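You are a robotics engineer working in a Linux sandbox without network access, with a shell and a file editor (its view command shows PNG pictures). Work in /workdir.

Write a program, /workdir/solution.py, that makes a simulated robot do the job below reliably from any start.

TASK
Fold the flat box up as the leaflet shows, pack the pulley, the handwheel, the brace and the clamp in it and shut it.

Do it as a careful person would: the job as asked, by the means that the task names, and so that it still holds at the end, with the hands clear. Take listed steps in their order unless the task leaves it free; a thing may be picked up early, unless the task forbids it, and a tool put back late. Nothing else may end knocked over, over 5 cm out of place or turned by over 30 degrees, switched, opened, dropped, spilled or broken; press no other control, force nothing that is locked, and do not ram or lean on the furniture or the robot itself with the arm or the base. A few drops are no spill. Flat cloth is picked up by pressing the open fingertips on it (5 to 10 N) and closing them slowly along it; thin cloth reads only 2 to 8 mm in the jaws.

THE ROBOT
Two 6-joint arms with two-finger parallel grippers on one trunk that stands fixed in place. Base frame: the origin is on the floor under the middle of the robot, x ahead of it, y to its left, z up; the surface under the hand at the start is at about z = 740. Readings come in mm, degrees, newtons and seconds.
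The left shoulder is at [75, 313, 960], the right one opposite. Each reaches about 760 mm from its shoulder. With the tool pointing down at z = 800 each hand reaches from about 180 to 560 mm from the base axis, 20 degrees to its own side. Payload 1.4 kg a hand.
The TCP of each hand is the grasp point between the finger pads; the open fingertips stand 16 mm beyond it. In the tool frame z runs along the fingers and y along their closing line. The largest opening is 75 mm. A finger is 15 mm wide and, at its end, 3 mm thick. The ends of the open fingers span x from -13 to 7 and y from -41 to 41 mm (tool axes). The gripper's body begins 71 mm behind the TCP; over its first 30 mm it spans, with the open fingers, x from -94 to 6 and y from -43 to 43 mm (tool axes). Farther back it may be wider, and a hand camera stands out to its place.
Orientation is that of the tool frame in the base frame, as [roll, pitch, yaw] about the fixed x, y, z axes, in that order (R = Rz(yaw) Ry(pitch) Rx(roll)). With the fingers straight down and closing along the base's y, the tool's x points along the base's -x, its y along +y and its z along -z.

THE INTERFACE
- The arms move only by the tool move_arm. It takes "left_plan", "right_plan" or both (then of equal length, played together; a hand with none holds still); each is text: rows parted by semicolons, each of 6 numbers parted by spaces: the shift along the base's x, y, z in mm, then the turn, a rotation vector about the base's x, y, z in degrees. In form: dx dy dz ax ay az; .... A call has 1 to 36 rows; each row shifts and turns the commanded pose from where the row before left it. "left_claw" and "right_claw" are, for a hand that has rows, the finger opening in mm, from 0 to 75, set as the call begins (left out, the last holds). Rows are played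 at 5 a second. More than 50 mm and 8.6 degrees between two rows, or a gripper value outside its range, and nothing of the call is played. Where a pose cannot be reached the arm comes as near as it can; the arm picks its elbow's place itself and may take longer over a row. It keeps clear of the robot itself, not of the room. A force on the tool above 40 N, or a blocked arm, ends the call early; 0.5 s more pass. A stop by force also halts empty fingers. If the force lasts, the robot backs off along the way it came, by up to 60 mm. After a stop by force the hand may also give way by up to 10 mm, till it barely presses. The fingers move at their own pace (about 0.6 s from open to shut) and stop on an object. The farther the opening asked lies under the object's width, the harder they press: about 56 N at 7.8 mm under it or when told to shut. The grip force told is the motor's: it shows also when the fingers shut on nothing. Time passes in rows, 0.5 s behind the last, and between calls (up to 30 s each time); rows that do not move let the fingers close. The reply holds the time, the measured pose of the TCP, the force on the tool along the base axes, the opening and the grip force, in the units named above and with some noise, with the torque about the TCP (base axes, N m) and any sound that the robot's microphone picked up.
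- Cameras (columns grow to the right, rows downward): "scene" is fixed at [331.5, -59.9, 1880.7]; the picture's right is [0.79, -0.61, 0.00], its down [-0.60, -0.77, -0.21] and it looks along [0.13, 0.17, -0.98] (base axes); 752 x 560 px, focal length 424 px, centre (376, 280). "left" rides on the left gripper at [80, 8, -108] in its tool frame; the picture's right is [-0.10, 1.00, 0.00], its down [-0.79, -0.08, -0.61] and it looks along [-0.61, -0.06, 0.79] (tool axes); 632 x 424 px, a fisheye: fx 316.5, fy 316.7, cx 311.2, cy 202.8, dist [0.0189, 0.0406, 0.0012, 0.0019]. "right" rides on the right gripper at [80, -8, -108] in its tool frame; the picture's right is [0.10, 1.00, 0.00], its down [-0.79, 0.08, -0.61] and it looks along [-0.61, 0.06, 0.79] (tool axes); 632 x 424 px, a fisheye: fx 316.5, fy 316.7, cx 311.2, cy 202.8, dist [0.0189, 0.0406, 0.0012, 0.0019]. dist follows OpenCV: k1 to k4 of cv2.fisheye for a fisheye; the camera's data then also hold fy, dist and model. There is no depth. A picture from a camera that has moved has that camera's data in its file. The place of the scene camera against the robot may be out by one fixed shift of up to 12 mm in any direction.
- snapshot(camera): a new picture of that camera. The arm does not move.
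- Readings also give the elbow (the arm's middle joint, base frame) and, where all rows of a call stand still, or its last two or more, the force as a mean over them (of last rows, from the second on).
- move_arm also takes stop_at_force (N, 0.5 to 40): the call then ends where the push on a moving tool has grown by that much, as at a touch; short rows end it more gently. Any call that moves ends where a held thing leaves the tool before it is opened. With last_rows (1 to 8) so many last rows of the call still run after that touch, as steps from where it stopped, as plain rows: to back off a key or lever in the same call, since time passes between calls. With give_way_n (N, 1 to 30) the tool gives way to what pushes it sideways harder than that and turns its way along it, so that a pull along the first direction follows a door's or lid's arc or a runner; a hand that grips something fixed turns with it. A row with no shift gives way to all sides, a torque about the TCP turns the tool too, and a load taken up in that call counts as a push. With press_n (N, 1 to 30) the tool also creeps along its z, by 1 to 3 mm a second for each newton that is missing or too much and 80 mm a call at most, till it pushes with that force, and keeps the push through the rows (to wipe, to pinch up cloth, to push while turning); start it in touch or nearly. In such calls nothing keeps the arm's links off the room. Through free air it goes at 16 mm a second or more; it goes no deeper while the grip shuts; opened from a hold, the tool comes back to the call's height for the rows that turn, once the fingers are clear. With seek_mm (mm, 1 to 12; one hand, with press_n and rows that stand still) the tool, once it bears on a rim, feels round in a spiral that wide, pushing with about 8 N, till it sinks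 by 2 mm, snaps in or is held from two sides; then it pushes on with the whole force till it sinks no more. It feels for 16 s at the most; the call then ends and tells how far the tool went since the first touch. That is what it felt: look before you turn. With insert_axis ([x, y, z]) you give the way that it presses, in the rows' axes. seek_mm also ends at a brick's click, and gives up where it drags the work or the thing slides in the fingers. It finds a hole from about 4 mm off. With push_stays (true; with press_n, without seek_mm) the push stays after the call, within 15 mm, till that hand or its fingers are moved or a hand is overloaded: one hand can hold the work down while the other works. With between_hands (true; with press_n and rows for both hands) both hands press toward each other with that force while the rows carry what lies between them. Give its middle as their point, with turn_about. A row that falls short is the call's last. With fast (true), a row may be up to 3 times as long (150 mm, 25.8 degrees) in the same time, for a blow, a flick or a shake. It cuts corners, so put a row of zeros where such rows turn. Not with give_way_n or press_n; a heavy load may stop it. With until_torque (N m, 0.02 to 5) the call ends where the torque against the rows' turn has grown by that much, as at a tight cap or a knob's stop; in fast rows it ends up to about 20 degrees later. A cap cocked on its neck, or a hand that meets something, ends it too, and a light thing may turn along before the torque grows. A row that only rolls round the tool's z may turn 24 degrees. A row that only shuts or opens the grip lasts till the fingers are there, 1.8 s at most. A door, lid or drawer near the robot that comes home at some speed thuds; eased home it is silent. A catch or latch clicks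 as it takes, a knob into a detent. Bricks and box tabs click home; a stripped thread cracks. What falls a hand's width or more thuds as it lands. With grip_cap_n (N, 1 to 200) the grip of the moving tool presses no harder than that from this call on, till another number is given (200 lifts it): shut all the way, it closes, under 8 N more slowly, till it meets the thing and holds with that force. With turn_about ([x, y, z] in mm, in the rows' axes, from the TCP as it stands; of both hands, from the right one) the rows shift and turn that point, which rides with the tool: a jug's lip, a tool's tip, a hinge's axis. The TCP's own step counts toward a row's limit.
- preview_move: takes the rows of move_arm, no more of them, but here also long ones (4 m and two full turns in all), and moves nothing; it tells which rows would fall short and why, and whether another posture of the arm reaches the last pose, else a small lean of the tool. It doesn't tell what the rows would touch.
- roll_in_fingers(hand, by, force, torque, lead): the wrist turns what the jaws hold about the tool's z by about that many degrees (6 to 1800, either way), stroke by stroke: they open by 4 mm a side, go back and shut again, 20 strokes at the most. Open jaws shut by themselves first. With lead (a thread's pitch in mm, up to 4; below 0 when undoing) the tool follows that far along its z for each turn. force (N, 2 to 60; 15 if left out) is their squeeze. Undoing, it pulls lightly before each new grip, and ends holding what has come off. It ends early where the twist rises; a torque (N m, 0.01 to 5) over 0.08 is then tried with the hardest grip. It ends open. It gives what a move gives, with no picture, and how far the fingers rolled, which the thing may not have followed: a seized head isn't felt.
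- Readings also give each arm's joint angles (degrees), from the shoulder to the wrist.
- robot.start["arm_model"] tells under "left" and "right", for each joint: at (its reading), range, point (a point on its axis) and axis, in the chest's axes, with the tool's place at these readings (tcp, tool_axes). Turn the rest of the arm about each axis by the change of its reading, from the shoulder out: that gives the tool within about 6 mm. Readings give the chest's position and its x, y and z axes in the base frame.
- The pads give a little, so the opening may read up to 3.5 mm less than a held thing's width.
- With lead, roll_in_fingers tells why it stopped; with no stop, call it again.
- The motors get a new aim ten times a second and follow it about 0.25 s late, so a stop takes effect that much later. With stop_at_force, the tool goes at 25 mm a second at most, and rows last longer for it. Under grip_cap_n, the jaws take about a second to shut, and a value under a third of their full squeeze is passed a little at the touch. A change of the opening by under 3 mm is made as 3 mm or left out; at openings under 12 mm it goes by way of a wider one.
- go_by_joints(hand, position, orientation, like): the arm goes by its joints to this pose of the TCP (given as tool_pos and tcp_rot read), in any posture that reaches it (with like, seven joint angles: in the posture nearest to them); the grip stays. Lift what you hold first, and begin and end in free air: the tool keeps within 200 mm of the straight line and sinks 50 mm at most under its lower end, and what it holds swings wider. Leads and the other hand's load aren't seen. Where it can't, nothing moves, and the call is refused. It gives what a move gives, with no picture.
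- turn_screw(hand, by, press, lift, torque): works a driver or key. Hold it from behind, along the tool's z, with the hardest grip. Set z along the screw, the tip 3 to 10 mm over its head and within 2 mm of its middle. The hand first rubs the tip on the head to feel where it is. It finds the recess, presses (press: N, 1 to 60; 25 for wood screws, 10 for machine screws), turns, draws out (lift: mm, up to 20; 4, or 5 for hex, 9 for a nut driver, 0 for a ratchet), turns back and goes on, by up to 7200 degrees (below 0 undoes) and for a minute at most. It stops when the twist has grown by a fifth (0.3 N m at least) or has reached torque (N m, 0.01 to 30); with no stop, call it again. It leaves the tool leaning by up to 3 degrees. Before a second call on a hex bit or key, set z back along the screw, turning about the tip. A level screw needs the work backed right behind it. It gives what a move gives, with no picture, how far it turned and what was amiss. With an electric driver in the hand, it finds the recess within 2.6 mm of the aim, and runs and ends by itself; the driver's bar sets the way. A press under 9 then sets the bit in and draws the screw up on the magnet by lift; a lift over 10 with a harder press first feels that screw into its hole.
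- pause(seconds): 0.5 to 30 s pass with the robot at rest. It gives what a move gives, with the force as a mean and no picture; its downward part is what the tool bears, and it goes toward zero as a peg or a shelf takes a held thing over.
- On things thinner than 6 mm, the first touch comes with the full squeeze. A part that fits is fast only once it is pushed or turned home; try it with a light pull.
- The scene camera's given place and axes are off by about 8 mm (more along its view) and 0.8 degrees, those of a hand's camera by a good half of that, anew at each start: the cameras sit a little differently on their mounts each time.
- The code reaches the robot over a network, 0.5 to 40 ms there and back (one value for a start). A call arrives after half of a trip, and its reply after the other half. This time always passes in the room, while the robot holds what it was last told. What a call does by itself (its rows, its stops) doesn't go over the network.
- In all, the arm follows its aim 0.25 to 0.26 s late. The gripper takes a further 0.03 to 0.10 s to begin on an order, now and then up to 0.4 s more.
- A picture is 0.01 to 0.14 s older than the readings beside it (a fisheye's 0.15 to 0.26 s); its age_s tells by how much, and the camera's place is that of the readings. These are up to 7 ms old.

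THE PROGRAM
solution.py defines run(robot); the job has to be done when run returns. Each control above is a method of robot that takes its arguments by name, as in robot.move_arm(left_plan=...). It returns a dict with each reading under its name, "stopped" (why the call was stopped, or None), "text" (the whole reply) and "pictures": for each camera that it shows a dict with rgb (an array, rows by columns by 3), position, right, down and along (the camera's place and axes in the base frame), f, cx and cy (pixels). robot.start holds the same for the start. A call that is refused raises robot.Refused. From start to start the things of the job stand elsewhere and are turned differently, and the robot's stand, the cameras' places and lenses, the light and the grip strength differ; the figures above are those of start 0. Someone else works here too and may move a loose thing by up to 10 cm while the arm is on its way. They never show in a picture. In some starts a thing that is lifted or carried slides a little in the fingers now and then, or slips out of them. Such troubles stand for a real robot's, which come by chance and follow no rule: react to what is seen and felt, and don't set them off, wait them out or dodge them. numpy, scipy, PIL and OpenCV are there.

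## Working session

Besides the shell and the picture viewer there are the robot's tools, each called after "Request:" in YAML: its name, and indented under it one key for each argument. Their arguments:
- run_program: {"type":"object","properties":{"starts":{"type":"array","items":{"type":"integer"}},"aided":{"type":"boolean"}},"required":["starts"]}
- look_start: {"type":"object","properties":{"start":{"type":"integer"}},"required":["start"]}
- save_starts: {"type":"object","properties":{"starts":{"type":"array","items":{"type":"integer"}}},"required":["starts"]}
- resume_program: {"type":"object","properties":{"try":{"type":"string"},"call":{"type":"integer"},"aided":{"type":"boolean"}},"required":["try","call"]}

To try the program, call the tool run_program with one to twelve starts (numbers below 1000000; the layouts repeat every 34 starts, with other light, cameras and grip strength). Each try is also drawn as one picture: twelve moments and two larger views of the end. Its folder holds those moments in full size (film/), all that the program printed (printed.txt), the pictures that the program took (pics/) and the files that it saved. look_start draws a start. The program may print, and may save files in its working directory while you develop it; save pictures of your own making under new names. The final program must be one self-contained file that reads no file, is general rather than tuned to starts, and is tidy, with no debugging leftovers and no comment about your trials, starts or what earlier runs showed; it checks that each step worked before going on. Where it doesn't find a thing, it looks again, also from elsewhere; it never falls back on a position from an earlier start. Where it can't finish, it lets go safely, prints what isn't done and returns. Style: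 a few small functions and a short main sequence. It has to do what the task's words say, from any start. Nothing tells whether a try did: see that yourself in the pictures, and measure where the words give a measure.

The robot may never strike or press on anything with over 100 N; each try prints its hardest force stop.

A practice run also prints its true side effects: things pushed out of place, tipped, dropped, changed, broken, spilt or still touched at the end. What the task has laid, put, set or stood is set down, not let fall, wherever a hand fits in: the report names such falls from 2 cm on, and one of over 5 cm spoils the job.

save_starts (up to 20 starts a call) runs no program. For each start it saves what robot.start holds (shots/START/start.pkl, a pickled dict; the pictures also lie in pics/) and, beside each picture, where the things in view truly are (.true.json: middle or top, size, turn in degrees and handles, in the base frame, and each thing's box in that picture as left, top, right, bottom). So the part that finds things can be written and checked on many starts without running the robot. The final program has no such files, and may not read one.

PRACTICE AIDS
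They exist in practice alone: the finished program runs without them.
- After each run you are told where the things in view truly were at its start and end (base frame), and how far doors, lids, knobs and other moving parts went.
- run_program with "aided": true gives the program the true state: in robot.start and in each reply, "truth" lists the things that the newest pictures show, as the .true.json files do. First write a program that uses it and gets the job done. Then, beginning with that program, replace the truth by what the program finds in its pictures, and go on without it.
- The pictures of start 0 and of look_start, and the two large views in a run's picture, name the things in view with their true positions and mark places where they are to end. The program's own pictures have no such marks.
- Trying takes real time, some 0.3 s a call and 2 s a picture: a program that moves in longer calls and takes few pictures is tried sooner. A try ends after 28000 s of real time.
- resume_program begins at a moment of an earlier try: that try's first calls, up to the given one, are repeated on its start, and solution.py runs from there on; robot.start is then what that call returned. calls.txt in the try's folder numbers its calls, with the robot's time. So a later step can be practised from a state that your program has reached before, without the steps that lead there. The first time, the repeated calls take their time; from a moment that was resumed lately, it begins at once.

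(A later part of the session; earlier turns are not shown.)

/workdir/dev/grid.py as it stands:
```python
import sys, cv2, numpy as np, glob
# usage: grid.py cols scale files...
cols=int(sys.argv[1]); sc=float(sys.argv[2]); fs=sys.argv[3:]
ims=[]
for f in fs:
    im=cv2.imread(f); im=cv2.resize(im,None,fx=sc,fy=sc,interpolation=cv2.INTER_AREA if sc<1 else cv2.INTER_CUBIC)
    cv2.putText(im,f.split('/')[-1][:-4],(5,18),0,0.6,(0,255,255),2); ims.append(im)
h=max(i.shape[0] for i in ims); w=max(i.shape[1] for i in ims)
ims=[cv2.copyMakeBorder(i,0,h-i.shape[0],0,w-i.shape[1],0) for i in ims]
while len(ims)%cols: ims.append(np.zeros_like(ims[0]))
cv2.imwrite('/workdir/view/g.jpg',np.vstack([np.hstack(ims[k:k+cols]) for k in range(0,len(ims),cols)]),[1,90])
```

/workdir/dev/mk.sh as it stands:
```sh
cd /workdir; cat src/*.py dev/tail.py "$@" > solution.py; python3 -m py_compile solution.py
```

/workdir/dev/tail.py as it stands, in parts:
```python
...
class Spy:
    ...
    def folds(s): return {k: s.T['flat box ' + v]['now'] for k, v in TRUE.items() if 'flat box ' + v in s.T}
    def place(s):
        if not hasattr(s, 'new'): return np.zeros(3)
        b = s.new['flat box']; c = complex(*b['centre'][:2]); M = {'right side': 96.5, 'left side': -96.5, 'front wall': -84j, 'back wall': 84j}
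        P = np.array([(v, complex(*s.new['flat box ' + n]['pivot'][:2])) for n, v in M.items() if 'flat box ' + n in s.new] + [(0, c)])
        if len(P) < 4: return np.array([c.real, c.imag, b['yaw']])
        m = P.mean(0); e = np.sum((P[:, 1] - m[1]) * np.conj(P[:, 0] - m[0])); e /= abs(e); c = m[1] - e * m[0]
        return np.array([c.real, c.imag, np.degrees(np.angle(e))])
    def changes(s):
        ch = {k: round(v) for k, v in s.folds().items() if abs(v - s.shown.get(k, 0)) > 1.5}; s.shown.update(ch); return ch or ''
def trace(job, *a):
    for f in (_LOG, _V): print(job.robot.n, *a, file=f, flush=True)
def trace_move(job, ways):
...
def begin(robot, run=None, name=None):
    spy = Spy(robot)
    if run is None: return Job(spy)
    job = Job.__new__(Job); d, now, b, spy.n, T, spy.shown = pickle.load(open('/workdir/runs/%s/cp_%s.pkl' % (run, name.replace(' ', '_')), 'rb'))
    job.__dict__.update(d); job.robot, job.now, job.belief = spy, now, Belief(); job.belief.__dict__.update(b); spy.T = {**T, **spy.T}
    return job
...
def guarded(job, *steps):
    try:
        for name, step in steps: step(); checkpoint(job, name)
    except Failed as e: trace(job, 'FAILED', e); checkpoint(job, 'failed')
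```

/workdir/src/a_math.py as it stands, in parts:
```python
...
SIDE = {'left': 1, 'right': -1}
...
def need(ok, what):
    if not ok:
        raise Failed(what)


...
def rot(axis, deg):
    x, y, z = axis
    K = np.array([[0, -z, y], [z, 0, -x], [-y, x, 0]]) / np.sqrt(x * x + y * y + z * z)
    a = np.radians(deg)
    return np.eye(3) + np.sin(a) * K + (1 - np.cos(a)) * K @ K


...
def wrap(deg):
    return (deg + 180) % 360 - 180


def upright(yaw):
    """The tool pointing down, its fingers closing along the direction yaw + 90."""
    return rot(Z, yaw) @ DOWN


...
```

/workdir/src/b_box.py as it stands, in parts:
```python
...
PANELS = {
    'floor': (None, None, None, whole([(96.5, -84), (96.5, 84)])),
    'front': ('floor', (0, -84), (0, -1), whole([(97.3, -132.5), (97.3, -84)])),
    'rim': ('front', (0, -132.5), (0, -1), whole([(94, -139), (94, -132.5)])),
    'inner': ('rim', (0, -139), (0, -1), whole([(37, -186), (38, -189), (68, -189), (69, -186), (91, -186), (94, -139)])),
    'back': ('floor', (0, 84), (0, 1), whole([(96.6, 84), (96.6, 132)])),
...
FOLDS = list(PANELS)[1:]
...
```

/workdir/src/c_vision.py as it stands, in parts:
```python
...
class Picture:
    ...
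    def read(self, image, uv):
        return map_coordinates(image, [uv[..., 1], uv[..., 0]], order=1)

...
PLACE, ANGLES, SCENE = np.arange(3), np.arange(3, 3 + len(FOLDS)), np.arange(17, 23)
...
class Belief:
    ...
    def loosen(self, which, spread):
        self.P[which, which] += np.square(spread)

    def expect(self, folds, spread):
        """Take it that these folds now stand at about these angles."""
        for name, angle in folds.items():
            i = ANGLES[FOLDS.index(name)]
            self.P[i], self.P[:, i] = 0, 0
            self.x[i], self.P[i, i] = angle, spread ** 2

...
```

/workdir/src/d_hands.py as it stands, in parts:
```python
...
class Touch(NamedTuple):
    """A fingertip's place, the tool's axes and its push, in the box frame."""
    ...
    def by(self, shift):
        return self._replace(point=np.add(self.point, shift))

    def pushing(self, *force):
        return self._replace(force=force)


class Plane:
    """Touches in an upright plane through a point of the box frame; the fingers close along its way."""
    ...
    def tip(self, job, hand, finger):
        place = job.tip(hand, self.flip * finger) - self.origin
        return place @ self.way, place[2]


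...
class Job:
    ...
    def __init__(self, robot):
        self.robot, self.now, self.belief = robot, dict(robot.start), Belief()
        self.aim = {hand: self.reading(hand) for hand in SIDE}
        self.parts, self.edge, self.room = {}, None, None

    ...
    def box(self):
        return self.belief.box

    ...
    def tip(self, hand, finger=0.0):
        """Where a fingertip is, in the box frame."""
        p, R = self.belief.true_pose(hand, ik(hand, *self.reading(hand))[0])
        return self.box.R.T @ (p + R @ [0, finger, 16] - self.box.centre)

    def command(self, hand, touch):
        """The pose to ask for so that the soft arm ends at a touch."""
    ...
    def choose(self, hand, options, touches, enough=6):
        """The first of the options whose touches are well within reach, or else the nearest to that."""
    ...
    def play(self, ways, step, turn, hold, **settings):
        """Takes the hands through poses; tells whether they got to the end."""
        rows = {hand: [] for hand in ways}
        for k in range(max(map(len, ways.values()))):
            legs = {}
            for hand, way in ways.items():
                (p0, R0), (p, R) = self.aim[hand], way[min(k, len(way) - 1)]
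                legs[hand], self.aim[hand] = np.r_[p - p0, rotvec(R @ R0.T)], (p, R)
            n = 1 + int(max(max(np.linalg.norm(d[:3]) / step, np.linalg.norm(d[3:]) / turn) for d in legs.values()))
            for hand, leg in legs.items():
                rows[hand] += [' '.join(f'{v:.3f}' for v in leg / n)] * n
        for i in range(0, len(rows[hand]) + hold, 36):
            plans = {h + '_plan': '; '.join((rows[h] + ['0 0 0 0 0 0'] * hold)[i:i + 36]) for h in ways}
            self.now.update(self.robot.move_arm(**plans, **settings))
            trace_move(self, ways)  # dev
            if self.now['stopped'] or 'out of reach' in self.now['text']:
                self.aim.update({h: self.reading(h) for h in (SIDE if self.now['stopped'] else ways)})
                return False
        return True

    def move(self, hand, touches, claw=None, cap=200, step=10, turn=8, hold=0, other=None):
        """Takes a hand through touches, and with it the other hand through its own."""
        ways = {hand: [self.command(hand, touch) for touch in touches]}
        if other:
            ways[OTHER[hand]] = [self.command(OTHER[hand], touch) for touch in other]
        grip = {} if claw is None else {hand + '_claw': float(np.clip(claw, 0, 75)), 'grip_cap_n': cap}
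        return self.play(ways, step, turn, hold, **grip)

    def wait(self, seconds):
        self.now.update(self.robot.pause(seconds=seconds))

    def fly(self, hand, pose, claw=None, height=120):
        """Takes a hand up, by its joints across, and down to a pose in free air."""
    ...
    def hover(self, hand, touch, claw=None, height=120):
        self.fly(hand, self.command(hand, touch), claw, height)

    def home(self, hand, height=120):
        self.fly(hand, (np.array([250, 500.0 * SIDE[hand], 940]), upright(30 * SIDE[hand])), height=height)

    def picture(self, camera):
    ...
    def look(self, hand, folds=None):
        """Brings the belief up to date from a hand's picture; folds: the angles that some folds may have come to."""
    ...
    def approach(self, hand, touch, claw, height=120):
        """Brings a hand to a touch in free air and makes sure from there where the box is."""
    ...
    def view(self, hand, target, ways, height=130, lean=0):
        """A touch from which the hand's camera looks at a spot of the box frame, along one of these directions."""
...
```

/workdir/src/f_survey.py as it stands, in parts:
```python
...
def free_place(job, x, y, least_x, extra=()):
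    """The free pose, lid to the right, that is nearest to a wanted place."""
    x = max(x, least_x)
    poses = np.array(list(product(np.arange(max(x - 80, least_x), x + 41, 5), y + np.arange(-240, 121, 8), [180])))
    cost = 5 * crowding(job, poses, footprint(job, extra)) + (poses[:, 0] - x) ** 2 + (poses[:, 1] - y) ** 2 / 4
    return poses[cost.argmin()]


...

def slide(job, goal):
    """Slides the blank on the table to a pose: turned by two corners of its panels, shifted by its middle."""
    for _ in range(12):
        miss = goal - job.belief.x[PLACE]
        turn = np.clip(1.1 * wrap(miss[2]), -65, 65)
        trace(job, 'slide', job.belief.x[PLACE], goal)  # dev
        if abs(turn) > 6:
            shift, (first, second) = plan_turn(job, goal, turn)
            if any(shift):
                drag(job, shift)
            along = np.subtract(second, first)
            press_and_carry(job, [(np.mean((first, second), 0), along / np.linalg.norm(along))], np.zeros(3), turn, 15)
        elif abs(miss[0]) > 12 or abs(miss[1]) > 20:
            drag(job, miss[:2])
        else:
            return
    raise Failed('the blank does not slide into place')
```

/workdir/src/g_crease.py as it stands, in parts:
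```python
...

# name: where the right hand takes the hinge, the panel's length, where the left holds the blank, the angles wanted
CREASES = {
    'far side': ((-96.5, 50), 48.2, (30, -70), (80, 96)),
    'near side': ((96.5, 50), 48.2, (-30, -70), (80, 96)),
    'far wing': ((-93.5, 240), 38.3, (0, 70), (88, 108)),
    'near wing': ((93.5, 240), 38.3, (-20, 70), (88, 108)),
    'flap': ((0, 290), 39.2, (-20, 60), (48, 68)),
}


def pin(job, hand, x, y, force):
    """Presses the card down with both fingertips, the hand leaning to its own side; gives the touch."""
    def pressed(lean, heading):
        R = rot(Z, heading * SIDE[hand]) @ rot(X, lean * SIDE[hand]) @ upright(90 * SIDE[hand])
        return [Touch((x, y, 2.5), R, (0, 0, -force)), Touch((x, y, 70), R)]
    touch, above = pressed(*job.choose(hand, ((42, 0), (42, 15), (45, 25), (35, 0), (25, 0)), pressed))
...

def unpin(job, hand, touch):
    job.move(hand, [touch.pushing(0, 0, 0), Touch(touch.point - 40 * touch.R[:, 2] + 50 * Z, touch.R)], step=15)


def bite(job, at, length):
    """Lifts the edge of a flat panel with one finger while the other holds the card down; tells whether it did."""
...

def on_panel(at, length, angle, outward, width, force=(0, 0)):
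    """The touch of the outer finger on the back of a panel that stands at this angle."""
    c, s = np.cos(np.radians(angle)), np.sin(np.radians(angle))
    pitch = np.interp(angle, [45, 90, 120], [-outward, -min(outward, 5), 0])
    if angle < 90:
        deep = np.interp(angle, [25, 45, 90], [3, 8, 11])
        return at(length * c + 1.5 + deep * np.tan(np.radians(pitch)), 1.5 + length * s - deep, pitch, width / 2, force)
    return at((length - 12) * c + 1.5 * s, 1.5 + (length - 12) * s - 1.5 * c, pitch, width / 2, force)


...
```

```bash
cd /workdir; grep -n "def lidpt" -A6 dev/lib4.py; grep -n "def pin_floor" -A6 dev/lib4.py; grep -ln "top(65" dev/*.py; cat dev/e24.py; grep -n "def at(" -A8 dev/lib*.py; sed -n 40,100p runs/080_start0/moves.txt | cut -c1-170
```

```text
119:def lidpt(a, b, s, off=4):
120-    a, g = np.radians([a, a + b]); return 84 + 48 * np.cos(a) + s * np.cos(g) + off * np.sin(g), 1.5 + 48 * np.sin(a) + s * np.sin(g) - off * np.cos(g)
121-def close_lid(d, h='right', x=45):
122-    B = look(d); A = folds(d); G0 = hold_side(d, B, 'left', 1, -50, 45); mv(d, 'left', [G0(0, (0, 0, -15))], step=8, tag='hold'); B = look(d); f = A['flap']
123-    G = lambda k, ax, a, b, back=0: grip(h, B, 'flap', dict(back=a, lid=b, flap=f - (a + b) / 8), (20, 305), ax, k, back=back)
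124-    o = best_of(h, [(k, ax) for ax in (-90, -100, -80, -110, -70) for k in (1, -1)], lambda *o: [G(*o, 0, 0, 50), G(*o, 25, 22), G(*o, 10, 10, 50)])
125-    transit(d, h, G(*o, 0, 0, 50), 30); mv(d, h, [G(*o, 0, 0)], step=14, tag=' up '); mv(d, h, [G(*o, 0, 0)], 0, hold=3, tag='grip')
33:def pin_floor(d, B, h='left', lean=40, F=14, y=-15):
34-    R = rot(B.R[:, 0], lean) @ flip(tool(B.yaw + 90), h)
35-    P = lambda y, z, f=0: at(h, B(0, y, z), R, -f * Z)
36-    transit(d, h, P(y - 10, 75), 60); mv(d, h, [P(y, 3)] + [P(y, 3, F * k / 3) for k in (1, 2, 3)], step=10, tag='pin')
37-    return lambda: mv(d, h, [P(y, 3), P(y - 20, 90)], step=15, tag=' up ')
38-def wing(d, B, h, sx, top=155):
39-    n = 'wingR' if sx > 0 else 'wingL'; d.snap('scene'); A = {**d.F, **folds(d)}; d.F = A; w0 = A[n]
dev/lib3.py
def run(robot):
    d = Dev(robot); d.resume('057_start5', 288); d.B = B = Box(d); B = look(d); h = 'left'
    def P(y, z, lean, w=0, fy=0, fz=0, x=0):
        R = rot(B.R[:, 0], lean) @ flip(tool(B.yaw), h); s = np.sign(R[:, 1] @ B.R[:, 1])
        return at(h, B(x, y, z), R, B.R @ [0, fy, fz], y=s * w / 2)
    mv(d, h, [P(-76, 17, -3, 10)], 0, grip_cap_n=14, hold=3, tag='ease')
    mv(d, h, [P(-76, 14, 0, 10, 0, -8), P(-76, 10, 2, 10, 0, -14)], step=3, hold=2, tag='down'); say([l for l in d.last['text'].split('\n') if 'heard' in l or 'ound' in l])
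    mv(d, h, [P(-76, 10, 0, 10, 0, 0)], 0, grip_cap_n=200, hold=3, tag='pinch')
    d.snap('left'); say(angles(d))
    mv(d, h, [P(-61, 16, 0, 40)], 40, hold=3, tag='open')
    mv(d, h, [P(-61, 90, 0, 40)], tag='up'); home(d, h); mv(d, 'right', [d.cmd['right']], 40, hold=2, tag=' up '); d.by('right', 90 * Z); home(d, 'right'); look(d); say(angles(d))
    d.save()
dev/lib1.py:22:def at(h, pt, R, F=(0, 0, 0), y=0): return cmd_of(h, tip(pt + 0.11 * np.asarray(F) - 1.5 * Z, R, y), R, F, (0, y, 16))
dev/lib1.py-23-def where(d, B, h):
dev/lib1.py-24-    p, R = true_of(h, *d.pose(h)); return B.R.T @ (p + R @ [0, 0, 16] - B.c)
44 look right 0.93/0 [ 330.7 -202.7  180.2] err [ 4.3 -0.9 -0.7] 
45 bite r [-110   50    1] F [ -2  -4 -24] w 74.5 g 0   
46 bite r [-112   49    0] F [  4  -3 -20] w 60.0 g 8   
47 bite r [-108   50    2] F [  7  -2 -24] w 59.5 g 14   {'far side': 9}
48 bite r [-107   50    6] F [  7  -2 -23] w 59.0 g 12   {'far side': 17}
49 bite r [-106   50    8] F [  7  -2 -21] w 58.0 g 12   {'far side': 22}
50 crease r [-107   53   21] F [ 2 -2  0] w 56.2 g 4   {'far side': 17}
51 crease r [-70  48  38] F [ 5 -1  2] w 58.8 g 0   {'far side': 7}
52  [ 324.2 -204.6  179.2]
53 crease r [-46  48  44] F [4 0 2] w 58.8 g 0   
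54  [ 324.2 -204.8  179.2]
55 crease r [-25  47  39] F [1 0 0] w 58.8 g 0   
56  [ 324.2 -204.8  179.2]
57 crease r [-19  51  24] F [1 0 0] w 58.8 g 0   
58  [ 324.2 -204.8  179.2]
59 crease r [-21  54  15] F [ 0  0 -1] w 58.8 g 0   
60  [ 324.2 -204.8  179.2]
62 crease r [-83  47  41] F [-3  0  0] w 58.8 g 0   
63 crease r [-74  48  91] F [0 1 3] w 74.8 g 0   
64 unpin l [ 30 -96  80] F [ 1 -3  2] w 30.0 g 0   
65 crease r [-46 139 129] F [3 0 0] w 74.8 g 0   
66 look right 0.87/0 [ 329.6 -206.9  179.1] err [ 4.7 -1.9 -0.3] 
66 far side 5 truly 6.8
66 choose pin l [42, 0] 65
67 pin l [ 31 -71  72] F [ 0  0 -1] w 30.0 g 0   
68 look left 1.00/0 [ 328.8 -207.6  178.7] err [ 3.9 -2.6 -0.7] 
69 pin l [ 33 -76  -5] F [ -4   9 -32] w 29.8 g 0   
70 crease r [-111   48   32] F [-1  1 -2] w 74.8 g 0   
71 look right 0.86/0 [ 329.3 -208.7  178.6] err [ 2.9  0.9 -0.4] 
72 bite r [-108   50    0] F [ -4  -5 -30] w 74.0 g 0   
73 bite r [-111   50   -1] F [  3  -3 -25] w 61.5 g 8   
74 bite r [-106   50    0] F [  8  -2 -26] w 61.0 g 14   {'far side': 16}
75 bite r [-105   50    3] F [  6  -4 -24] w 60.2 g 10   {'far side': 24}
76 bite r [-105   50    6] F [  7  -2 -25] w 59.2 g 13   {'far side': 29}
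77 crease r [-109   51   16] F [ 5 -1 -2] w 57.8 g 4   {'far side': 19}
78 crease r [-104   51   29] F [ 9 -2  1] w 57.8 g 3   {'far side': 33}
79  [ 326.2 -211.8  178.6]
80 crease r [-91  52  37] F [ 9 -2 -3] w 57.8 g 4   {'far side': 54}
81  [ 325.4 -212.   178.3]
82 crease r [-52  50  33] F [7 0 2] w 57.5 g 3   {'far side': 115}
83  [ 325.4 -212.   178.3]
84 crease r [-41  51  23] F [ 4  0 -5] w 60.8 g 2   {'far side': 135, 'far front ear': -2, 'far back ear': -2}
85  [ 325.4 -212.   178.3]
86 crease r [-43  49  17] F [  2  -2 -14] w 60.5 g 1   {'far side': 138, 'far front ear': -8, 'far back ear': -8}
87  [ 325.4 -212.   178.3]
89 crease r [-82  49  36] F [-3  1 -1] w 60.5 g 0   {'far side': 82, 'far front ear': -1, 'far back ear': -1}
90 crease r [-74  48  87] F [1 0 2] w 75.0 g 0   
91 unpin l [ 30 -97  80] F [ 2 -3  1] w 30.0 g 0   
92 crease r [-44 138 126] F [ 2 -1  0] w 75.0 g 0   
93 look right 0.94/0 [ 330.  -213.9  178. ] err [ 4.7 -1.2 -0.4] 
93 far side 82 truly 81.5
93 == far side t=190 [ 325.4 -212.7  178.3] {'far side': 82}
93 choose crease r [12, 10, 1] 12
93 choose pin l [42, 0] 11
94 pin l [-13  54  98] F [ -3  26 -20] w 29.8 g 0  ['left hand out of reach, approached as far as the arm can: row 16 (row 16: the arm would meet the other arm; sh'] 
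95 pin l [-10  52 101] F [ -2  25 -13] w 30.0 g 0  ['left hand out of reach, approached as far as the arm can: row 3 (row 3: the arm would meet the other arm; shor'] 
95 FAILED the left hand does not get through
95 == failed t=196 [ 325.4 -212.6  178.4] {'far side': 82}
```

```bash
cd /workdir; python3 - <<'EOF'
import re
s = open('src/g_crease.py').read()
head = s[:s.index("def on_panel")]
head = head.replace('''# name: where the right hand takes the hinge, the panel's length, where the left holds the blank, the angles wanted
CREASES = {
    'far side': ((-96.5, 50), 48.2, (30, -70), (80, 96)),
    'near side': ((96.5, 50), 48.2, (-30, -70), (80, 96)),
    'far wing': ((-93.5, 240), 38.3, (0, 70), (88, 108)),
    'near wing': ((93.5, 240), 38.3, (-20, 70), (88, 108)),
    'flap': ((0, 290), 39.2, (-20, 60), (48, 68)),
}
''', '''# name: where the right hand takes the hinge, the panel's length, where the left holds the blank,
# how far the panel is bent, and the least angle that it has to keep
CREASES = {
    'far side': ((-96.5, 50), 48.2, (30, -70), 141, 77),
    'near side': ((96.5, 50), 48.2, (-30, -70), 141, 77),
    'far wing': ((-93.5, 240), 38.3, (0, 70), 160, 87),
    'near wing': ((93.5, 240), 38.3, (-20, 70), 160, 87),
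    'flap': ((0, 290), 39.2, (-20, 60), 100, 46),
}
''')
head = head.replace('''        return [Touch((x, y, 2.5), R, (0, 0, -force)), Touch((x, y, 70), R)]''', '''        return [Touch((x, y, 3.5), R, (0, -force * SIDE[hand] / 7, -force)), Touch((x, y, 70), R)]''')
head = head.replace('''def unpin(job, hand, touch):
    job.move(hand, [touch.pushing(0, 0, 0), Touch(touch.point - 40 * touch.R[:, 2] + 50 * Z, touch.R)], step=15)
''', '''def unpin(job, hand, touch):
    job.move(hand, [touch.pushing(0, 0, 0), Touch(touch.point - 40 * touch.R[:, 2] + 50 * Z, touch.R)], step=15)
    job.home(hand)
''')
tail = '''def on_panel(at, length, angle, outward, width, push=1):
    """The touch of the outer finger on the back of a panel that stands at this angle."""
    c, s = np.cos(np.radians(angle)), np.sin(np.radians(angle))
    pitch = np.interp(angle, [45, 90, 120], [-outward, -min(outward, 5), 0])
    force = push * np.interp(angle, [45, 90, 120, 170], [-8, -5, -5, 0]), push * np.interp(angle, [105, 170], [0, -9])
    if angle < 90:
        deep = np.interp(angle, [25, 45, 90], [7, 10, 12])
        return at(length * c + 1.5 + deep * np.tan(np.radians(pitch)), 1.5 + length * s - deep, pitch, width / 2, force)
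    return at((length - 12) * c + 1.5 * s, 1.5 + (length - 12) * s - 1.5 * c, pitch, width / 2, force)


def lift_edge(job, at, length, outward, flat):
    """Gets the outer finger behind the edge of a panel that lies low; tells whether it did."""
    for again in (True, False) if flat else (False,):
        bitten = bite(job, at, length)
        if again or not bitten:
            job.move('right', [at(length - 71, 3, 0, -37.5), at(length - 69, 25, -4, -37.5)], 75, step=8)
        if not bitten:
            return False
    width = job.width('right')
    x, z = at.tip(job, 'right', width / 2)
    job.move('right', [at(x, z, 14, width / 2, (-8, -6), -width), at(x, z, 8, width / 2, (-8, 0)),
                       at(x - 1, z, -outward, width / 2, (-8, 0))], width, step=4, turn=4)
    return True


def push_over(job, at, length, outward, start, top):
    """Pushes a raised panel over till the fingertip shows it at the top angle, holds it there and lets it go."""
    width, goal = job.width('right'), top - 20
    for _ in range(4):
        angles = np.linspace(start, goal, 2 + int(abs(goal - start) / 12))[1:]
        job.move('right', [on_panel(at, length, angle, outward, width) for angle in angles], step=4, turn=4, hold=1)
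        x, z = at.tip(job, 'right', width / 2)
        short = top - np.degrees(np.arctan2(z - 1.5, x) - 3 / np.hypot(x, z))
        trace(job, 'push', round(goal), 'short', round(short), job.robot.changes())  # dev
        start, goal = goal, min(goal + short, top + 25, 175)
        if short < 3:
            break
    job.wait(10)
    back = [on_panel(at, length, angle, outward, width, 0) for angle in np.linspace(top, 0.5 * top, 5)]
    job.move('right', back + [back[-1].by(60 * Z)], step=12)


def crease(job, name):
    """Folds a flat panel so far over that it springs back to the angle wanted."""
    hinge, length, spot, top, least = CREASES[name]
    way = PANELS[name][2]

    def reach(outward, lean, flip):
        at = Plane(hinge, way, flip, lean)
        return [at(length - 71, 3, 14, -33, (-7, -18)), at(length, 25, -outward, 33, (-7, 0)), at(-20, 15, 0, 33)]
    leans = (0, 10, -10, 20, -20) if way[1] else -way[0] * np.array([10, 0, 20, -10])
    outward, lean, flip = job.choose('right', product((12, 8, 4, 0), leans, (1, -1)), reach, 4)
    at = Plane(hinge, way, flip, lean)
    for _ in range(4):
        angle = job.box.fold[name]
        if angle >= least:
            return
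        job.home('right')
        held = pin(job, 'left', *spot, 20)
        job.approach('right', at(length + 6, 25 + angle / 2, -4, 37.5), 75)
        if angle > 32:
            job.move('right', [on_panel(at, length, angle - 8, outward, 75, 0).by(8 * at.way)])
            push_over(job, at, length, outward, angle, top + 6)
        elif lift_edge(job, at, length, outward, angle < 5):
            push_over(job, at, length, outward, 23, top)
        unpin(job, 'left', held)
        along = np.degrees(np.arctan2(way[1], way[0])) + np.array([90, -90])
        job.hover('right', job.view('right', np.subtract(hinge, 50 * np.array(way)), along), 75)
        job.belief.loosen(PLACE, [3, 3, 1])
        job.look('right', {name: range(0, 125, 5)})
        trace(job, name, round(job.box.fold[name]), 'truly', job.robot.folds().get(name))  # dev
    need(job.box.fold[name] >= least - 6, f'the {name} does not stay up')
'''
open('src/g_crease.py', 'w').write(head + tail)

s = open('src/f_survey.py').read()
print(s.count('def slide'))
EOF
cat > src/h_walls.py <<'EOF'


# ---------------------------------------------------------------- ears and the double front wall

FRONT = Plane((0, 0), (0, 1), -1, 0)  # the left hand's plane, its camera toward the robot


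def fold_ear(job, name):
    """Takes an ear by its faces and swings it inward about its upright hinge, far enough for it to stay."""
    side, point, (_, half), _ = PANELS[name]
    end = np.sign(point[0])

    def swing(lean, early, heading):
        T = rot(-end * Y, job.box.fold[side] - 88)

        def at(angle, z=25.5):
            reach = z * Z + 41 * half * rot(Z, end * half * angle) @ Y
            return Touch([96.5 * end, 81 * half, 1.5] + T @ reach,
                         T @ rot(Z, end * half * max(angle, early)) @ rot(end * X, lean) @ upright(heading))
        return at
    options = sorted(product((0, 10, -10, 20, -20), (0, 15, 30), (90, -90)), key=lambda o: abs(o[0]) / 20 + o[1] / 30)
    lean, early, heading = job.choose('right', options, lambda *o: [swing(*o)(0, 75), *map(swing(*o), range(0, 145, 36))], 4)
    at, start = swing(lean, early, heading), max(job.box.fold[name], 0)
    job.home('right')
    held = pin(job, 'left', *((-70 * end, -170) if half < 0 else (0, -160)), 12)
    job.approach('right', at(start, 75).by(5 * end * X), 60)
    job.move('right', [at(start).by(5 * end * X), at(start)], step=14)
    job.move('right', [at(max(start, early))], 0, hold=3)
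    gripped = 1 < job.width('right') < 5
    if gripped:
        job.move('right', [at(angle) for angle in np.linspace(max(start, early), 144, 17)[1:]], hold=1)
        trace(job, name, 'top', job.robot.changes(), job.robot.place())  # dev
        job.wait(10)
        gripped, start = 1 < job.width('right') < 5, 80
        job.move('right', [at(angle) for angle in np.linspace(144, 80, 8)[1:]])
    job.move('right', [at(start), at(start), at(start, 85)], 30, step=15)
    unpin(job, 'left', held)
    need(gripped, f'the {name} is not in the fingers')
    job.belief.expect({name: 85}, 5)
    job.belief.loosen(ANGLES[FOLDS.index(side)], 2)
    job.belief.loosen(PLACE, [3, 3, 1])


def hold_wall(job):
    """Takes the near side wall by its faces with the right hand; gives the touch."""
    def held(lean, flip):
        return [Plane((96.5, 50), (1, 0), flip, lean)(x, z, 0) for x, z in ((12, 80), (12, 18), (0, 18))]
    above, beside, touch = held(*job.choose('right', product((-30, -20, -10), (1, -1)), held))
    job.approach('right', above, 60)
    job.move('right', [beside, touch], step=14)
    job.move('right', [touch], 0, hold=3)
    need(1 < job.width('right') < 5, 'the side wall is not in the fingers')
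    return touch


def let_wall_go(job, touch):
    job.move('right', [touch])
    job.move('right', [touch, touch, touch.by(80 * Z)], 40, step=14)
    job.home('right')


def carry(job, goal):
    """Slides the box to a pose by its near side wall."""
    for _ in range(3):
        miss = goal - job.belief.x[PLACE]
        if abs(miss[0]) < 12 and abs(miss[1]) < 15 and abs(wrap(miss[2])) < 6:
            return
        touch = hold_wall(job)
        way = []
        for _ in range(6):
            job.belief.x[PLACE] += np.r_[miss[:2], wrap(miss[2])] / 6
            way.append(job.command('right', touch.by(2 * Z)))
        job.play({'right': way}, 12, 4, 1)
        let_wall_go(job, touch)
        job.belief.loosen(PLACE, [5, 5, 3])
        job.hover('right', job.view('right', (0, 40), range(0, 360, 45)), 75)
        job.look('right')


def raise_front(job):
    """Lifts the box a little, slips the left fingers under the front panel and sweeps it upright."""
    def sweep(t):
        c, s = np.cos(t), np.sin(t)
        return FRONT(-84 - 44 * c - 5 * s, 0.5 + 44 * s - 3 * c, 55 - 5 * t, 0, (7 * s, 4 * c))
    for _ in range(3):
        if job.box.fold['front'] > 35:
            return
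        wall = hold_wall(job)
        job.approach('left', FRONT(-210, 70, 50), 0)
        job.move('left', [FRONT(-205, 29, 50)], step=14, other=[wall.by(35 * Z)])
        job.move('left', [FRONT(-205, 5, 55), FRONT(-160, 5, 55)], step=12)
        job.move('right', [wall, wall.pushing(0, -3, -16)], step=12)
        job.move('left', [FRONT(-130, 8, 55, 0, (3, 1)), *map(sweep, np.radians(range(15, 91, 15)))], hold=1)
        trace(job, 'sweep', job.robot.changes(), job.robot.place())  # dev
        job.wait(10)
        job.move('left', [FRONT(-110, 42, 50), FRONT(-180, 45, 50), FRONT(-210, 70, 50)], step=12)
        let_wall_go(job, wall)
        job.hover('left', job.view('left', (0, -90), (0, 180, 30, 150)))
        job.belief.loosen(PLACE, [4, 4, 1.5])
        job.belief.loosen(ANGLES[[FOLDS.index('rim'), FOLDS.index('inner')]], 3)
        job.look('left', {'front': range(0, 95, 5)})
        job.home('left')
    need(job.box.fold['front'] > 35, 'the front wall does not stay up')


def on_inner(wall, angle, along, pitch, width, push, inward=0):
    """The touch of the inner finger on the inner wall, along from the top of the front wall, at these angles of both."""
    wall, angle = np.radians([wall, angle])
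    normal = np.array([np.sin(angle), np.cos(angle)])
    y, z = [-84 - 48.5 * np.cos(wall) - along * np.cos(angle), 3 + 48.5 * np.sin(wall) + along * np.sin(angle)] - 3 * normal
    return FRONT(y, z, pitch, width / 2, push * normal + [inward, 0])


ROLL = [[(70, 75, 42, 45, 62, 1)] * 2,
        [(90, 95, 42, 45, 62, 4), (90, 120, 41, 42, 62, 6), (88, 145, 39, 38, 62, 6)],
        [(82, 160, 38, 34, 62, 6), (78, 177, 37, 28, 52, 6)],
        [(78, 200, 36, 18, 42, 7, 2)],
        [(80, 225, 35, 10, 33, 7, 5)]]


def roll_front(job):
    """Rolls the inner wall over the ears and down into the box, and presses it till its tabs click."""
    wall, angle = hold_wall(job), job.box.fold['front']
    first = on_inner(angle, angle, 42, 50, 0, 0)
    job.approach('left', first.by([0, -45, 5]), 0)
    job.move('left', [first.by([0, -30, -8]), first, on_inner(65, 70, 42, 50, 0, 1)])
    for stage in ROLL:
        job.move('left', [on_inner(*place) for place in stage], stage[-1][4], step=8)
        trace(job, 'roll', job.robot.changes(), job.robot.place())  # dev
    job.move('left', [FRONT(-66, 21, 3, 11, (2, -4))], 22, step=8)
    job.move('left', [FRONT(-52, 10, 0, 18)], 36, step=8)
    job.move('left', [FRONT(-60, 10, 0, 13), FRONT(-66, 12, -4, 10), FRONT(-76, 16, -8, 5)], 0, step=8, hold=3)
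    width, clicks = job.width('left'), job.clicks
    trace(job, 'pinch', width, job.robot.changes(), job.robot.place())  # dev
    job.move('left', [FRONT(-76, 16, -3, 5)], 0, cap=14, hold=3)
    job.move('left', [FRONT(-76, 13, 0, 5, (0, -8)), FRONT(-76, 9, 2, 5, (0, -14))], step=3, hold=2)
    job.move('left', [FRONT(-76, 9, 0, 5)], 0, hold=3)
    trace(job, 'clicks', clicks, job.clicks, job.robot.changes(), job.robot.place())  # dev
    job.move('left', [FRONT(-61, 15, 0, 20)], 40, hold=3)
    job.move('left', [FRONT(-61, 90, 0, 20)], step=20)
    let_wall_go(job, wall)
    job.belief.expect({'front': 90, 'rim': 81, 'inner': 99, 'near front ear': 90, 'far front ear': 90, 'near side': 89, 'far side': 89}, 1.5)
    job.hover('left', job.view('left', (0, -60), (0, 180, 30, 150)))
    job.belief.loosen(PLACE, [4, 4, 1.5])
    job.look('left')
    job.home('left')
EOF
python3 - <<'EOF'
s = open('/workdir/src/d_hands.py').read()
s = s.replace("self.parts, self.edge, self.room = {}, None, None", "self.parts, self.edge, self.room, self.clicks = {}, None, None, 0")
s = s.replace("""            trace_move(self, ways)  # dev
""", """            self.clicks += self.now['text'].count('click')
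            trace_move(self, ways)  # dev
""")
s = s.replace("""        self.fly(hand, (np.array([250, 500.0 * SIDE[hand], 940]), upright(30 * SIDE[hand])), height=height)
""", """        place = np.array([250, 500.0 * SIDE[hand], 940])
        if np.linalg.norm(self.aim[hand][0] - place) > 30:
            self.fly(hand, (place, upright(30 * SIDE[hand])), height=height)
""")
open('/workdir/src/d_hands.py', 'w').write(s)
s = open('/workdir/dev/tail.py').read()
s = s.replace("job.__dict__.update(d);", "job.clicks = 0; job.__dict__.update(d);")
open('/workdir/dev/tail.py', 'w').write(s)
EOF
cat > dev/f3.py <<'EOF'
def run(robot):
    job = begin(robot, '080_start0', 'A')
    guarded(job, ('far side', lambda: crease(job, 'far side')), ('far wing', lambda: crease(job, 'far wing')),
      ('B', lambda: slide(job, free_place(job, 410, -200, job.edge + 160, [(x, -235) for x in (-40, 0, 40, 90)]))),
      ('near side', lambda: crease(job, 'near side')), ('near wing', lambda: crease(job, 'near wing')), ('flap', lambda: crease(job, 'flap')))
EOF
sh dev/mk.sh dev/f3.py; cat runs/080_start0/calls.txt | sed -n 36,42p | cut -c1-150
```

```text
1
36 78.0 s move_arm
37 78.0 s snapshot
38 84.0 s move_arm
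39 84.0 s snapshot
40 88.9 s move_arm
41 88.9 s snapshot
42 92.4 s move_arm
```

Request:
resume_program:
  try: "080_start0"
  call: 39
  aided: true

```text
start 0: the program ran to its end; ended at 609 s after 158 calls; force stops 1, the hardest at 40 N; side effects: none; picture: runs/081_start0/film.png
truly, at the start (base frame, mm): flat box middle [519.0, -166.0, 741.0], turned 138.0 degrees; pulley middle [596.0, 177.0, 753.0], turned 166.0 degrees; flat box inside top [518.0, -167.0, 743.0], turned 138.0 degrees; handwheel middle [520.0, 195.0, 753.0], turned 176.0 degrees; brace middle [578.0, 101.0, 753.0], turned 158.0 degrees; clamp middle [502.0, 119.0, 753.0], turned -169.0 degrees; flat box right back ear middle [357.0, -164.0, 741.0], turned to 0.0 degrees (shut 90.0, open 0.0); flat box right side middle [430.0, -84.0, 741.0], turned to 0.0 degrees (shut 90.0, open 0.0); flat box right lid wing middle [293.0, -250.0, 741.0], turned to 0.0 degrees (shut 90.0, open 0.0); flat box back wall middle [446.0, -246.0, 741.0], turned to -0.0 degrees (shut 90.0, open 0.0); flat box lid middle [377.0, -322.0, 741.0], turned to 0.0 degrees (shut 90.0, open 0.0); flat box right front ear middle [504.0, -3.0, 741.0], turned to -0.0 degrees (shut 90.0, open 0.0); flat box lid flap middle [310.0, -395.0, 741.0], turned to 0.0 degrees (shut 90.0, open 0.0); flat box front wall middle [592.0, -86.0, 741.0], turned to -0.0 degrees (shut 90.0, open 0.0); flat box left back ear middle [535.0, -327.0, 741.0], turned to 0.0 degrees (shut 90.0, open 0.0); flat box wall top middle [611.0, -66.0, 741.0], turned to 0.0 degrees (shut 90.0, open 0.0)
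truly, at the end (base frame, mm): flat box middle [326.0, -232.0, 741.0], turned 163.0 degrees; pulley middle [596.0, 177.0, 753.0], turned 166.0 degrees; flat box inside top [326.0, -234.0, 743.0], turned 163.0 degrees; handwheel middle [520.0, 195.0, 753.0], turned 176.0 degrees; brace middle [578.0, 101.0, 753.0], turned 158.0 degrees; clamp middle [502.0, 119.0, 753.0], turned -169.0 degrees; flat box left back ear middle [393.0, -365.0, 765.0], turned to -1.1 degrees (shut 90.0, open 0.0); flat box back wall middle [296.0, -336.0, 742.0], turned to 0.1 degrees (shut 90.0, open 0.0); flat box lid middle [266.0, -435.0, 742.0], turned to -0.1 degrees (shut 90.0, open 0.0); flat box left lid wing middle [371.0, -469.0, 746.0], turned to 15.2 degrees (shut 90.0, open 0.0); flat box left side middle [423.0, -261.0, 765.0], turned to 79.0 degrees (shut 90.0, open 0.0); flat box right back ear middle [180.0, -301.0, 742.0], turned to 0.2 degrees (shut 90.0, open 0.0); flat box right lid wing middle [159.0, -406.0, 742.0], turned to 0.0 degrees (shut 90.0, open 0.0); flat box lid flap middle [238.0, -529.0, 742.0], turned to 0.3 degrees (shut 90.0, open 0.0); flat box right side middle [211.0, -198.0, 742.0], turned to 0.4 degrees (shut 90.0, open 0.0); flat box left front ear middle [455.0, -156.0, 765.0], turned to -1.1 degrees (shut 90.0, open 0.0)
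truly, parts that move: flat box right back ear turns from 90 (shut) to 0 (open) degrees: 0 at the start, 0 to 0.4 on the way, 0.2 at the end; flat box right side turns from 90 (shut) to 0 (open) degrees: 0 at the start, 0 to 0.5 on the way, 0.4 at the end; flat box right lid wing turns from 90 (shut) to 0 (open) degrees: 0 at the start, 0 to 0 on the way, 0 at the end; flat box back wall turns from 90 (shut) to 0 (open) degrees: -0 at the start, -0.1 to 0.2 on the way, 0.1 at the end; flat box lid turns from 90 (shut) to 0 (open) degrees: 0 at the start, -0.2 to 0.1 on the way, -0.1 at the end; flat box right front ear turns from 90 (shut) to 0 (open) degrees: -0 at the start, -0 to -0 on the way, -0 at the end; flat box lid flap turns from 90 (shut) to 0 (open) degrees: 0 at the start, 0 to 0.3 on the way, 0.3 at the end; flat box front wall turns from 90 (shut) to 0 (open) degrees: -0 at the start, -0 to 1.1 on the way, 0.4 at the end
```

```bash
cd /workdir; cat runs/081_start0/log.txt; sed -n 1,90p runs/081_start0/moves.txt | cut -c1-150
```

```text
57 push 121 short -7 
63 far side 8 truly 9.7
76 push 121 short -11 
82 far side 7 truly 9.0
95 push 121 short 32 
96 push 153 short 23 
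97 push 166 short 18 
98 push 166 short 18 
104 far side 56 truly 54.9
112 push 127 short 27 
113 push 154 short 10 
114 push 163 short 9 
115 push 172 short 6 
121 far side 81 truly 79.3
121 == far side t=362 [ 316.9 -217.4  174.2] {'far side': 79}
140 push 140 short 3 
146 far wing 49 truly 10.3
154 push 146 short 3 
160 far wing 32 truly 10.3
173 push 140 short 95 
174 push 175 short 127 
175 push 175 short 126 
176 push 175 short 126 
182 far wing 83 truly 15.2
190 push 146 short 4 
191 push 150 short 1 
197 far wing 11 truly 15.2
197 FAILED the far wing does not stay up
197 == failed t=609 [ 326.3 -232.4  163.4] {'far side': 79, 'far wing': 15}
39 choose crease r [12, 10, 1] 22
39 choose pin l [42, 0] 66
40 pin l [ 31 -67  74] F [-1  0 -1] w 30.0 g 0   
41 look left 0.99/0 [ 330.8 -201.6  180.2] err [ 5.  -2.4 -0.6] 
42 pin l [ 35 -77  -4] F [ -1   2 -26] w 30.0 g 0   
43 crease r [-116   51   30] F [-1  0 -1] w 75.0 g 0   
44 look right 0.90/0 [ 330.6 -202.9  180.2] err [ 4.  -0.7 -0.8] 
45 bite r [-109   49    1] F [ -6  -2 -25] w 74.5 g 0   
46 bite r [-111   49    0] F [  4  -3 -20] w 61.8 g 8   
47 bite r [-106   49    3] F [  7  -3 -22] w 61.5 g 15   {'far side': 10}
48 bite r [-105   49    6] F [  6  -3 -24] w 60.8 g 11   {'far side': 18}
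49 bite r [-105   49    8] F [  4  -1 -23] w 59.8 g 13   {'far side': 23}
50 lift_edge r [-112   48   21] F [-1  0  0] w 74.8 g 0   {'far side': 5}
51 bite r [-110   50    1] F [ -4  -2 -25] w 74.2 g 0   
52 bite r [-112   50    0] F [  0  -3 -24] w 62.2 g 8   
53 bite r [-107   50    2] F [  7  -2 -25] w 61.5 g 13   {'far side': 14}
54 bite r [-105   50    6] F [  8   0 -22] w 61.0 g 9   {'far side': 23}
55 bite r [-104   50    8] F [  7  -3 -24] w 60.0 g 13   {'far side': 28}
56 lift_edge r [-107   51   18] F [ 7 -2  0] w 58.5 g 4   {'far side': 14}
57 push_over r [-23  49  28] F [2 0 0] w 60.8 g 0   {'far side': 10}
57 push 121 short -7 
59 push_over r [-84  48  97] F [0 0 1] w 60.8 g 0   
60 unpin l [ 31 -99  79] F [ 0 -2  2] w 30.0 g 0   
61 unpin l [  75 -708  180] F [2 1 0] w 30.0 g 0   
62 crease r [-47 138 129] F [0 0 1] w 74.8 g 0   
63 look right 0.82/0 [ 327.9 -206.7  178.3] err [ 5.5 -1.7  0.1] 
63 far side 8 truly 9.7
64 crease r [ 66 298 184] F [0 0 0] w 74.8 g 0   
64 choose pin l [42, 0] 65
65 pin l [ 33 -73  67] F [ 0 -1 -1] w 30.0 g 0   
66 look left 0.98/0 [ 327.8 -207.5  177.9] err [ 5.4 -2.5 -0.4] 
67 pin l [ 33 -75   0] F [ -2   3 -24] w 30.0 g 0   
68 crease r [-116   51   34] F [ 0  0 -2] w 74.8 g 0   
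69 look right 0.62/0 [ 328.2 -208.1  177.8] err [ 5.6 -1.7 -0.6] 
70 bite r [-106   48    0] F [ -6  -6 -29] w 74.0 g 0   
71 bite r [-110   47   -1] F [  5  -5 -26] w 57.0 g 12   
72 bite r [-105   48    1] F [  7  -2 -26] w 56.2 g 15   {'far side': 19}
73 bite r [-105   48    4] F [  6  -2 -24] w 55.8 g 12   {'far side': 26}
74 bite r [-104   48    7] F [  7  -2 -23] w 55.0 g 13   {'far side': 32}
75 lift_edge r [-63  49  23] F [-3 -1 -1] w 54.8 g 0   {'far side': 9}
76 push_over r [-22  49  26] F [2 0 1] w 54.8 g 0   
76 push 121 short -11 
78 push_over r [-82  49  93] F [-1  0  1] w 54.8 g 0   
79 unpin l [ 30 -95  84] F [ 1 -1  3] w 30.0 g 0   
80 unpin l [ 102 -706  183] F [0 1 1] w 30.0 g 0   
81 crease r [-44 137 126] F [1 0 0] w 74.8 g 0   
82 look right 0.89/0 [ 328.1 -209.4  178. ] err [ 4.5 -1.8 -0.5] 
82 far side 7 truly 9.0
83 crease r [ 66 297 185] F [0 0 1] w 74.8 g 0   
83 choose pin l [42, 0] 64
84 pin l [ 28 -72  71] F [ 0 -1 -2] w 30.0 g 0   
85 look left 1.00/0 [ 329.2 -209.8  177.9] err [ 5.6 -2.2 -0.5] 
86 pin l [ 32 -78  -2] F [ -1   2 -26] w 30.2 g 1   
87 crease r [-114   48   32] F [0 0 0] w 74.8 g 0   
88 look right 0.86/0 [ 329.3 -210.1  177.8] err [ 5.7 -1.9 -0.6] 
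89 bite r [-111   50    1] F [ -3  -4 -27] w 74.2 g 0   
90 bite r [-112   50   -1] F [  0  -2 -23] w 63.0 g 7   
91 bite r [-106   50    2] F [  5  -2 -23] w 59.5 g 14   {'far side': 17}
92 bite r [-105   50    5] F [  7  -3 -23] w 58.8 g 10   {'far side': 26}
93 bite r [-104   50    7] F [  7  -1 -23] w 57.8 g 13   {'far side': 31}
94 lift_edge r [-105   52   16] F [ 5 -2 -2] w 56.0 g 4   {'far side': 21}
95 push_over r [-56  51  30] F [ 6 -1 -4] w 57.0 g 3   {'far side': 100}
95 push 121 short 32 
96 push_over r [-56  53  17] F [ 4  1 -7] w 57.0 g 2   {'far side': 104}
96 push 153 short 23 
97 push_over r [-60  53   8] F [ 6  0 -7] w 57.2 g 3   {'far side': 96}
97 push 166 short 18 
98 push_over r [-60  53   8] F [ 5  0 -6] w 57.2 g 2   
98 push 166 short 18 
100 push_over r [-83  50  97] F [0 0 2] w 56.5 g 0   {'far side': 55}
101 unpin l [ 30 -95  81] F [1 0 3] w 30.0 g 0   
102 unpin l [ 103 -711  183] F [1 1 0] w 30.0 g 0   
103 crease r [-46 139 128] F [-1 -1  0] w 74.5 g 0   
104 look right 0.90/0 [ 326.6 -214.4  176.1] err [ 6.5 -1.4 -0.3] 
104 far side 56 truly 54.9
105 crease r [ 54 294 182] F [0 0 1] w 74.5 g 0   
105 choose pin l [42, 0] 63
106 pin l [ 29 -72  72] F [ 0  0 -2] w 30.0 g 0   
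107 look left 0.99/0 [ 326.8 -214.8  175.9] err [ 6.6 -1.8 -0.5] 
108 pin l [ 34 -74  -2] F [  0   2 -26] w 30.0 g 0   
109 crease r [-113   49   53] F [1 0 0] w 74.5 g 0   
110 look right 0.87/0 [ 325.9 -215.   175.8] err [ 5.5  0.  -0.5] 
111 crease r [-98  49  33] F [-2  1  0] w 74.5 g 0   
112 push_over r [-40  53  28] F [ 6  0 -2] w 75.0 g 2   {'far side': 119}
112 push 127 short 27 
113 push_over r [-36  52  18] F [  3   0 -12] w 75.0 g 2   {'far side': 136, 'far front ear': -3, 'far back ear': -3}
113 push 154 short 10 
114 push_over r [-40  52  12] F [  4   0 -11] w 75.0 g 2   
114 push 163 short 9 
115 push_over r [-43  51   8] F [  3  -1 -12] w 75.0 g 2   
```

```bash
cd /workdir; sed -n 98,160p runs/081_start0/moves.txt | cut -c1-150; ls runs/081_start0/pics | tail -32 | grep png | tr '\n' ' '
```

```text
121 == far side t=362 [ 316.9 -217.4  174.2] {'far side': 79}
121 choose crease r [12, 10, 1] 16
122 crease r [ 39 292 186] F [-2  1  0] w 74.5 g 0   
122 choose pin l [42, 0] 7
123 pin l [ 4 70 65] F [-3  4  2] w 30.0 g 0   
124 look left 0.92/0 [ 324.  -220.6  173.8] err [ 7.2 -3.2 -0.5] 
125 pin l [ 3 59 -6] F [  0  -2 -19] w 30.0 g 0   
126 crease r [-98 238  26] F [ 1  0 -1] w 74.5 g 0   
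127 look right 0.78/0 [ 323.  -220.6  173.7] err [ 6.2 -3.6 -0.4] 
128 bite r [-97 239   1] F [ -6  -2 -24] w 74.0 g 0   
129 bite r [-101  241    0] F [  4  -1 -22] w 61.2 g 8   
130 bite r [-96 240   3] F [  8  -3 -22] w 60.5 g 14   {'far wing': 9}
131 bite r [-94 240   6] F [  7  -2 -24] w 60.0 g 10   {'far wing': 18}
132 bite r [-94 239   8] F [  5   0 -22] w 59.0 g 14   {'far wing': 25}
133 lift_edge r [-100  240   21] F [ 0 -1  2] w 75.0 g 0   {'far wing': 6}
134 bite r [-99 241   1] F [ -4  -3 -25] w 74.5 g 0   
135 bite r [-101  241    0] F [  4  -2 -20] w 62.0 g 9   
136 bite r [-96 241   2] F [  7  -2 -24] w 61.5 g 14   {'far wing': 15}
137 bite r [-95 241   6] F [  7  -3 -26] w 61.0 g 11   {'far wing': 22}
138 bite r [-94 241   8] F [  6  -1 -22] w 60.0 g 14   {'far wing': 25}
139 lift_edge r [-58 235  28] F [-4  3 -2] w 61.0 g 0   {'far wing': 10}
140 push_over r [-28 241  15] F [0 0 0] w 61.0 g 0   
140 push 140 short 3 
142 push_over r [-70 240  89] F [ 0 -1  3] w 61.0 g 0   
143 unpin l [-3 47 87] F [ 1 -1  1] w 30.0 g 0   
144 unpin l [ 148 -710  190] F [1 1 0] w 30.0 g 0   
145 crease r [-44 148 131] F [3 0 0] w 75.0 g 0   
146 look right 0.74/0 [ 323.3 -220.4  170.4] err [ 5.1 -3.3 -0. ] {'far wing': (49, 10)}
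146 far wing 49 truly 10.3
147 crease r [ 22 293 182] F [-2  1  1] w 75.0 g 0   
147 choose pin l [42, 15] 20
148 pin l [-2 71 74] F [-1  1  0] w 30.0 g 0   
149 look left 0.82/0 [ 324.7 -220.3  170.2] err [ 6.5 -3.3 -0.2] {'far wing': (49, 10)}
150 pin l [ 5 64 -8] F [ -2   3 -26] w 30.0 g 0   
151 crease r [-99 241  54] F [ 0  0 -1] w 75.0 g 0   
152 look right 0.62/0 [ 324.6 -221.2  170.2] err [ 5.6 -2.2 -0.2] {'far wing': (49, 10)}
153 crease r [-92 242  23] F [-4  3 -1] w 75.0 g 0   
154 push_over r [-21 244  11] F [ 1  0 -1] w 75.0 g 0   
154 push 146 short 3 
156 push_over r [-61 241  90] F [0 0 2] w 75.0 g 0   
157 unpin l [ 9 45 77] F [ 3 -4  1] w 30.0 g 0   
158 unpin l [ 194 -709  178] F [1 2 0] w 30.0 g 0   
159 crease r [-42 152 127] F [ 2 -1 -1] w 75.0 g 0   
160 look right 0.84/0 [ 325.3 -225.3  169.9] err [ 5.4 -3.3 -0.5] {'far wing': (32, 10)}
160 far wing 32 truly 10.3
161 crease r [ 23 286 180] F [0 1 1] w 75.0 g 0   
161 choose pin l [42, 15] 16
162 pin l [ 0 75 73] F [-1  1 -2] w 30.0 g 0   
163 look left 0.81/0 [ 326.3 -225.6  170. ] err [ 6.3 -3.6 -0.4] {'far wing': (31, 10)}
164 pin l [ 7 62 -9] F [ -1   2 -26] w 30.0 g 0   
165 crease r [-97 241  46] F [ 0  0 -1] w 75.0 g 0   
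166 look right 0.73/0 [ 326.9 -226.5  170.1] err [ 5.7 -1.5 -0.3] {'far wing': (27, 10)}
167 bite r [-98 242   0] F [ -6  -1 -21] w 74.5 g 0   
168 bite r [-100  242   -1] F [  0  -2 -23] w 59.2 g 10   
169 bite r [-95 242   1] F [  7  -1 -24] w 58.2 g 14   {'far wing': 19}
170 bite r [-94 241   4] F [  6  -3 -22] w 57.0 g 14   {'far wing': 28}
171 bite r [-93 241   6] F [  6  -3 -22] w 56.2 g 10   {'far wing': 35}
172 lift_edge r [-93 244  15] F [ 4 -1 -1] w 55.0 g 3   {'far wing': 24}
173 push_over r [-69 257  13] F [ 8 -4  0] w 55.0 g 3   {'far wing': 32}
173 push 140 short 95 
174 push_over r [-68 257   3] F [  8  -6 -17] w 55.2 g 4   {'far wing': 22}
174 push 175 short 127 
175 push_over r [-68 257   3] F [  9  -5 -17] w 55.2 g 5   
139_right.png 142_left.png 146_right.png 159_right.png 162_left.png 166_right.png 187_right.png 190_left.png 194_right.png 203_right.png 206_left.png 210_right.png 227_right.png 230_left.png 234_right.png 244_right.png 
```

```bash
cd /workdir; python3 dev/grid.py 2 1 runs/081_start0/pics/159_right.png runs/081_start0/pics/146_right.png runs/081_start0/pics/203_right.png runs/081_start0/pics/227_right.png; ls runs/081_start0/pics | grep png | tr '\n' ' '
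```

```text
055_left.png 057_left.png 061_right.png 087_right.png 091_left.png 095_right.png 112_right.png 116_left.png 120_right.png 139_right.png 142_left.png 146_right.png 159_right.png 162_left.png 166_right.png 187_right.png 190_left.png 194_right.png 203_right.png 206_left.png 210_right.png 227_right.png 230_left.png 234_right.png 244_right.png 
```

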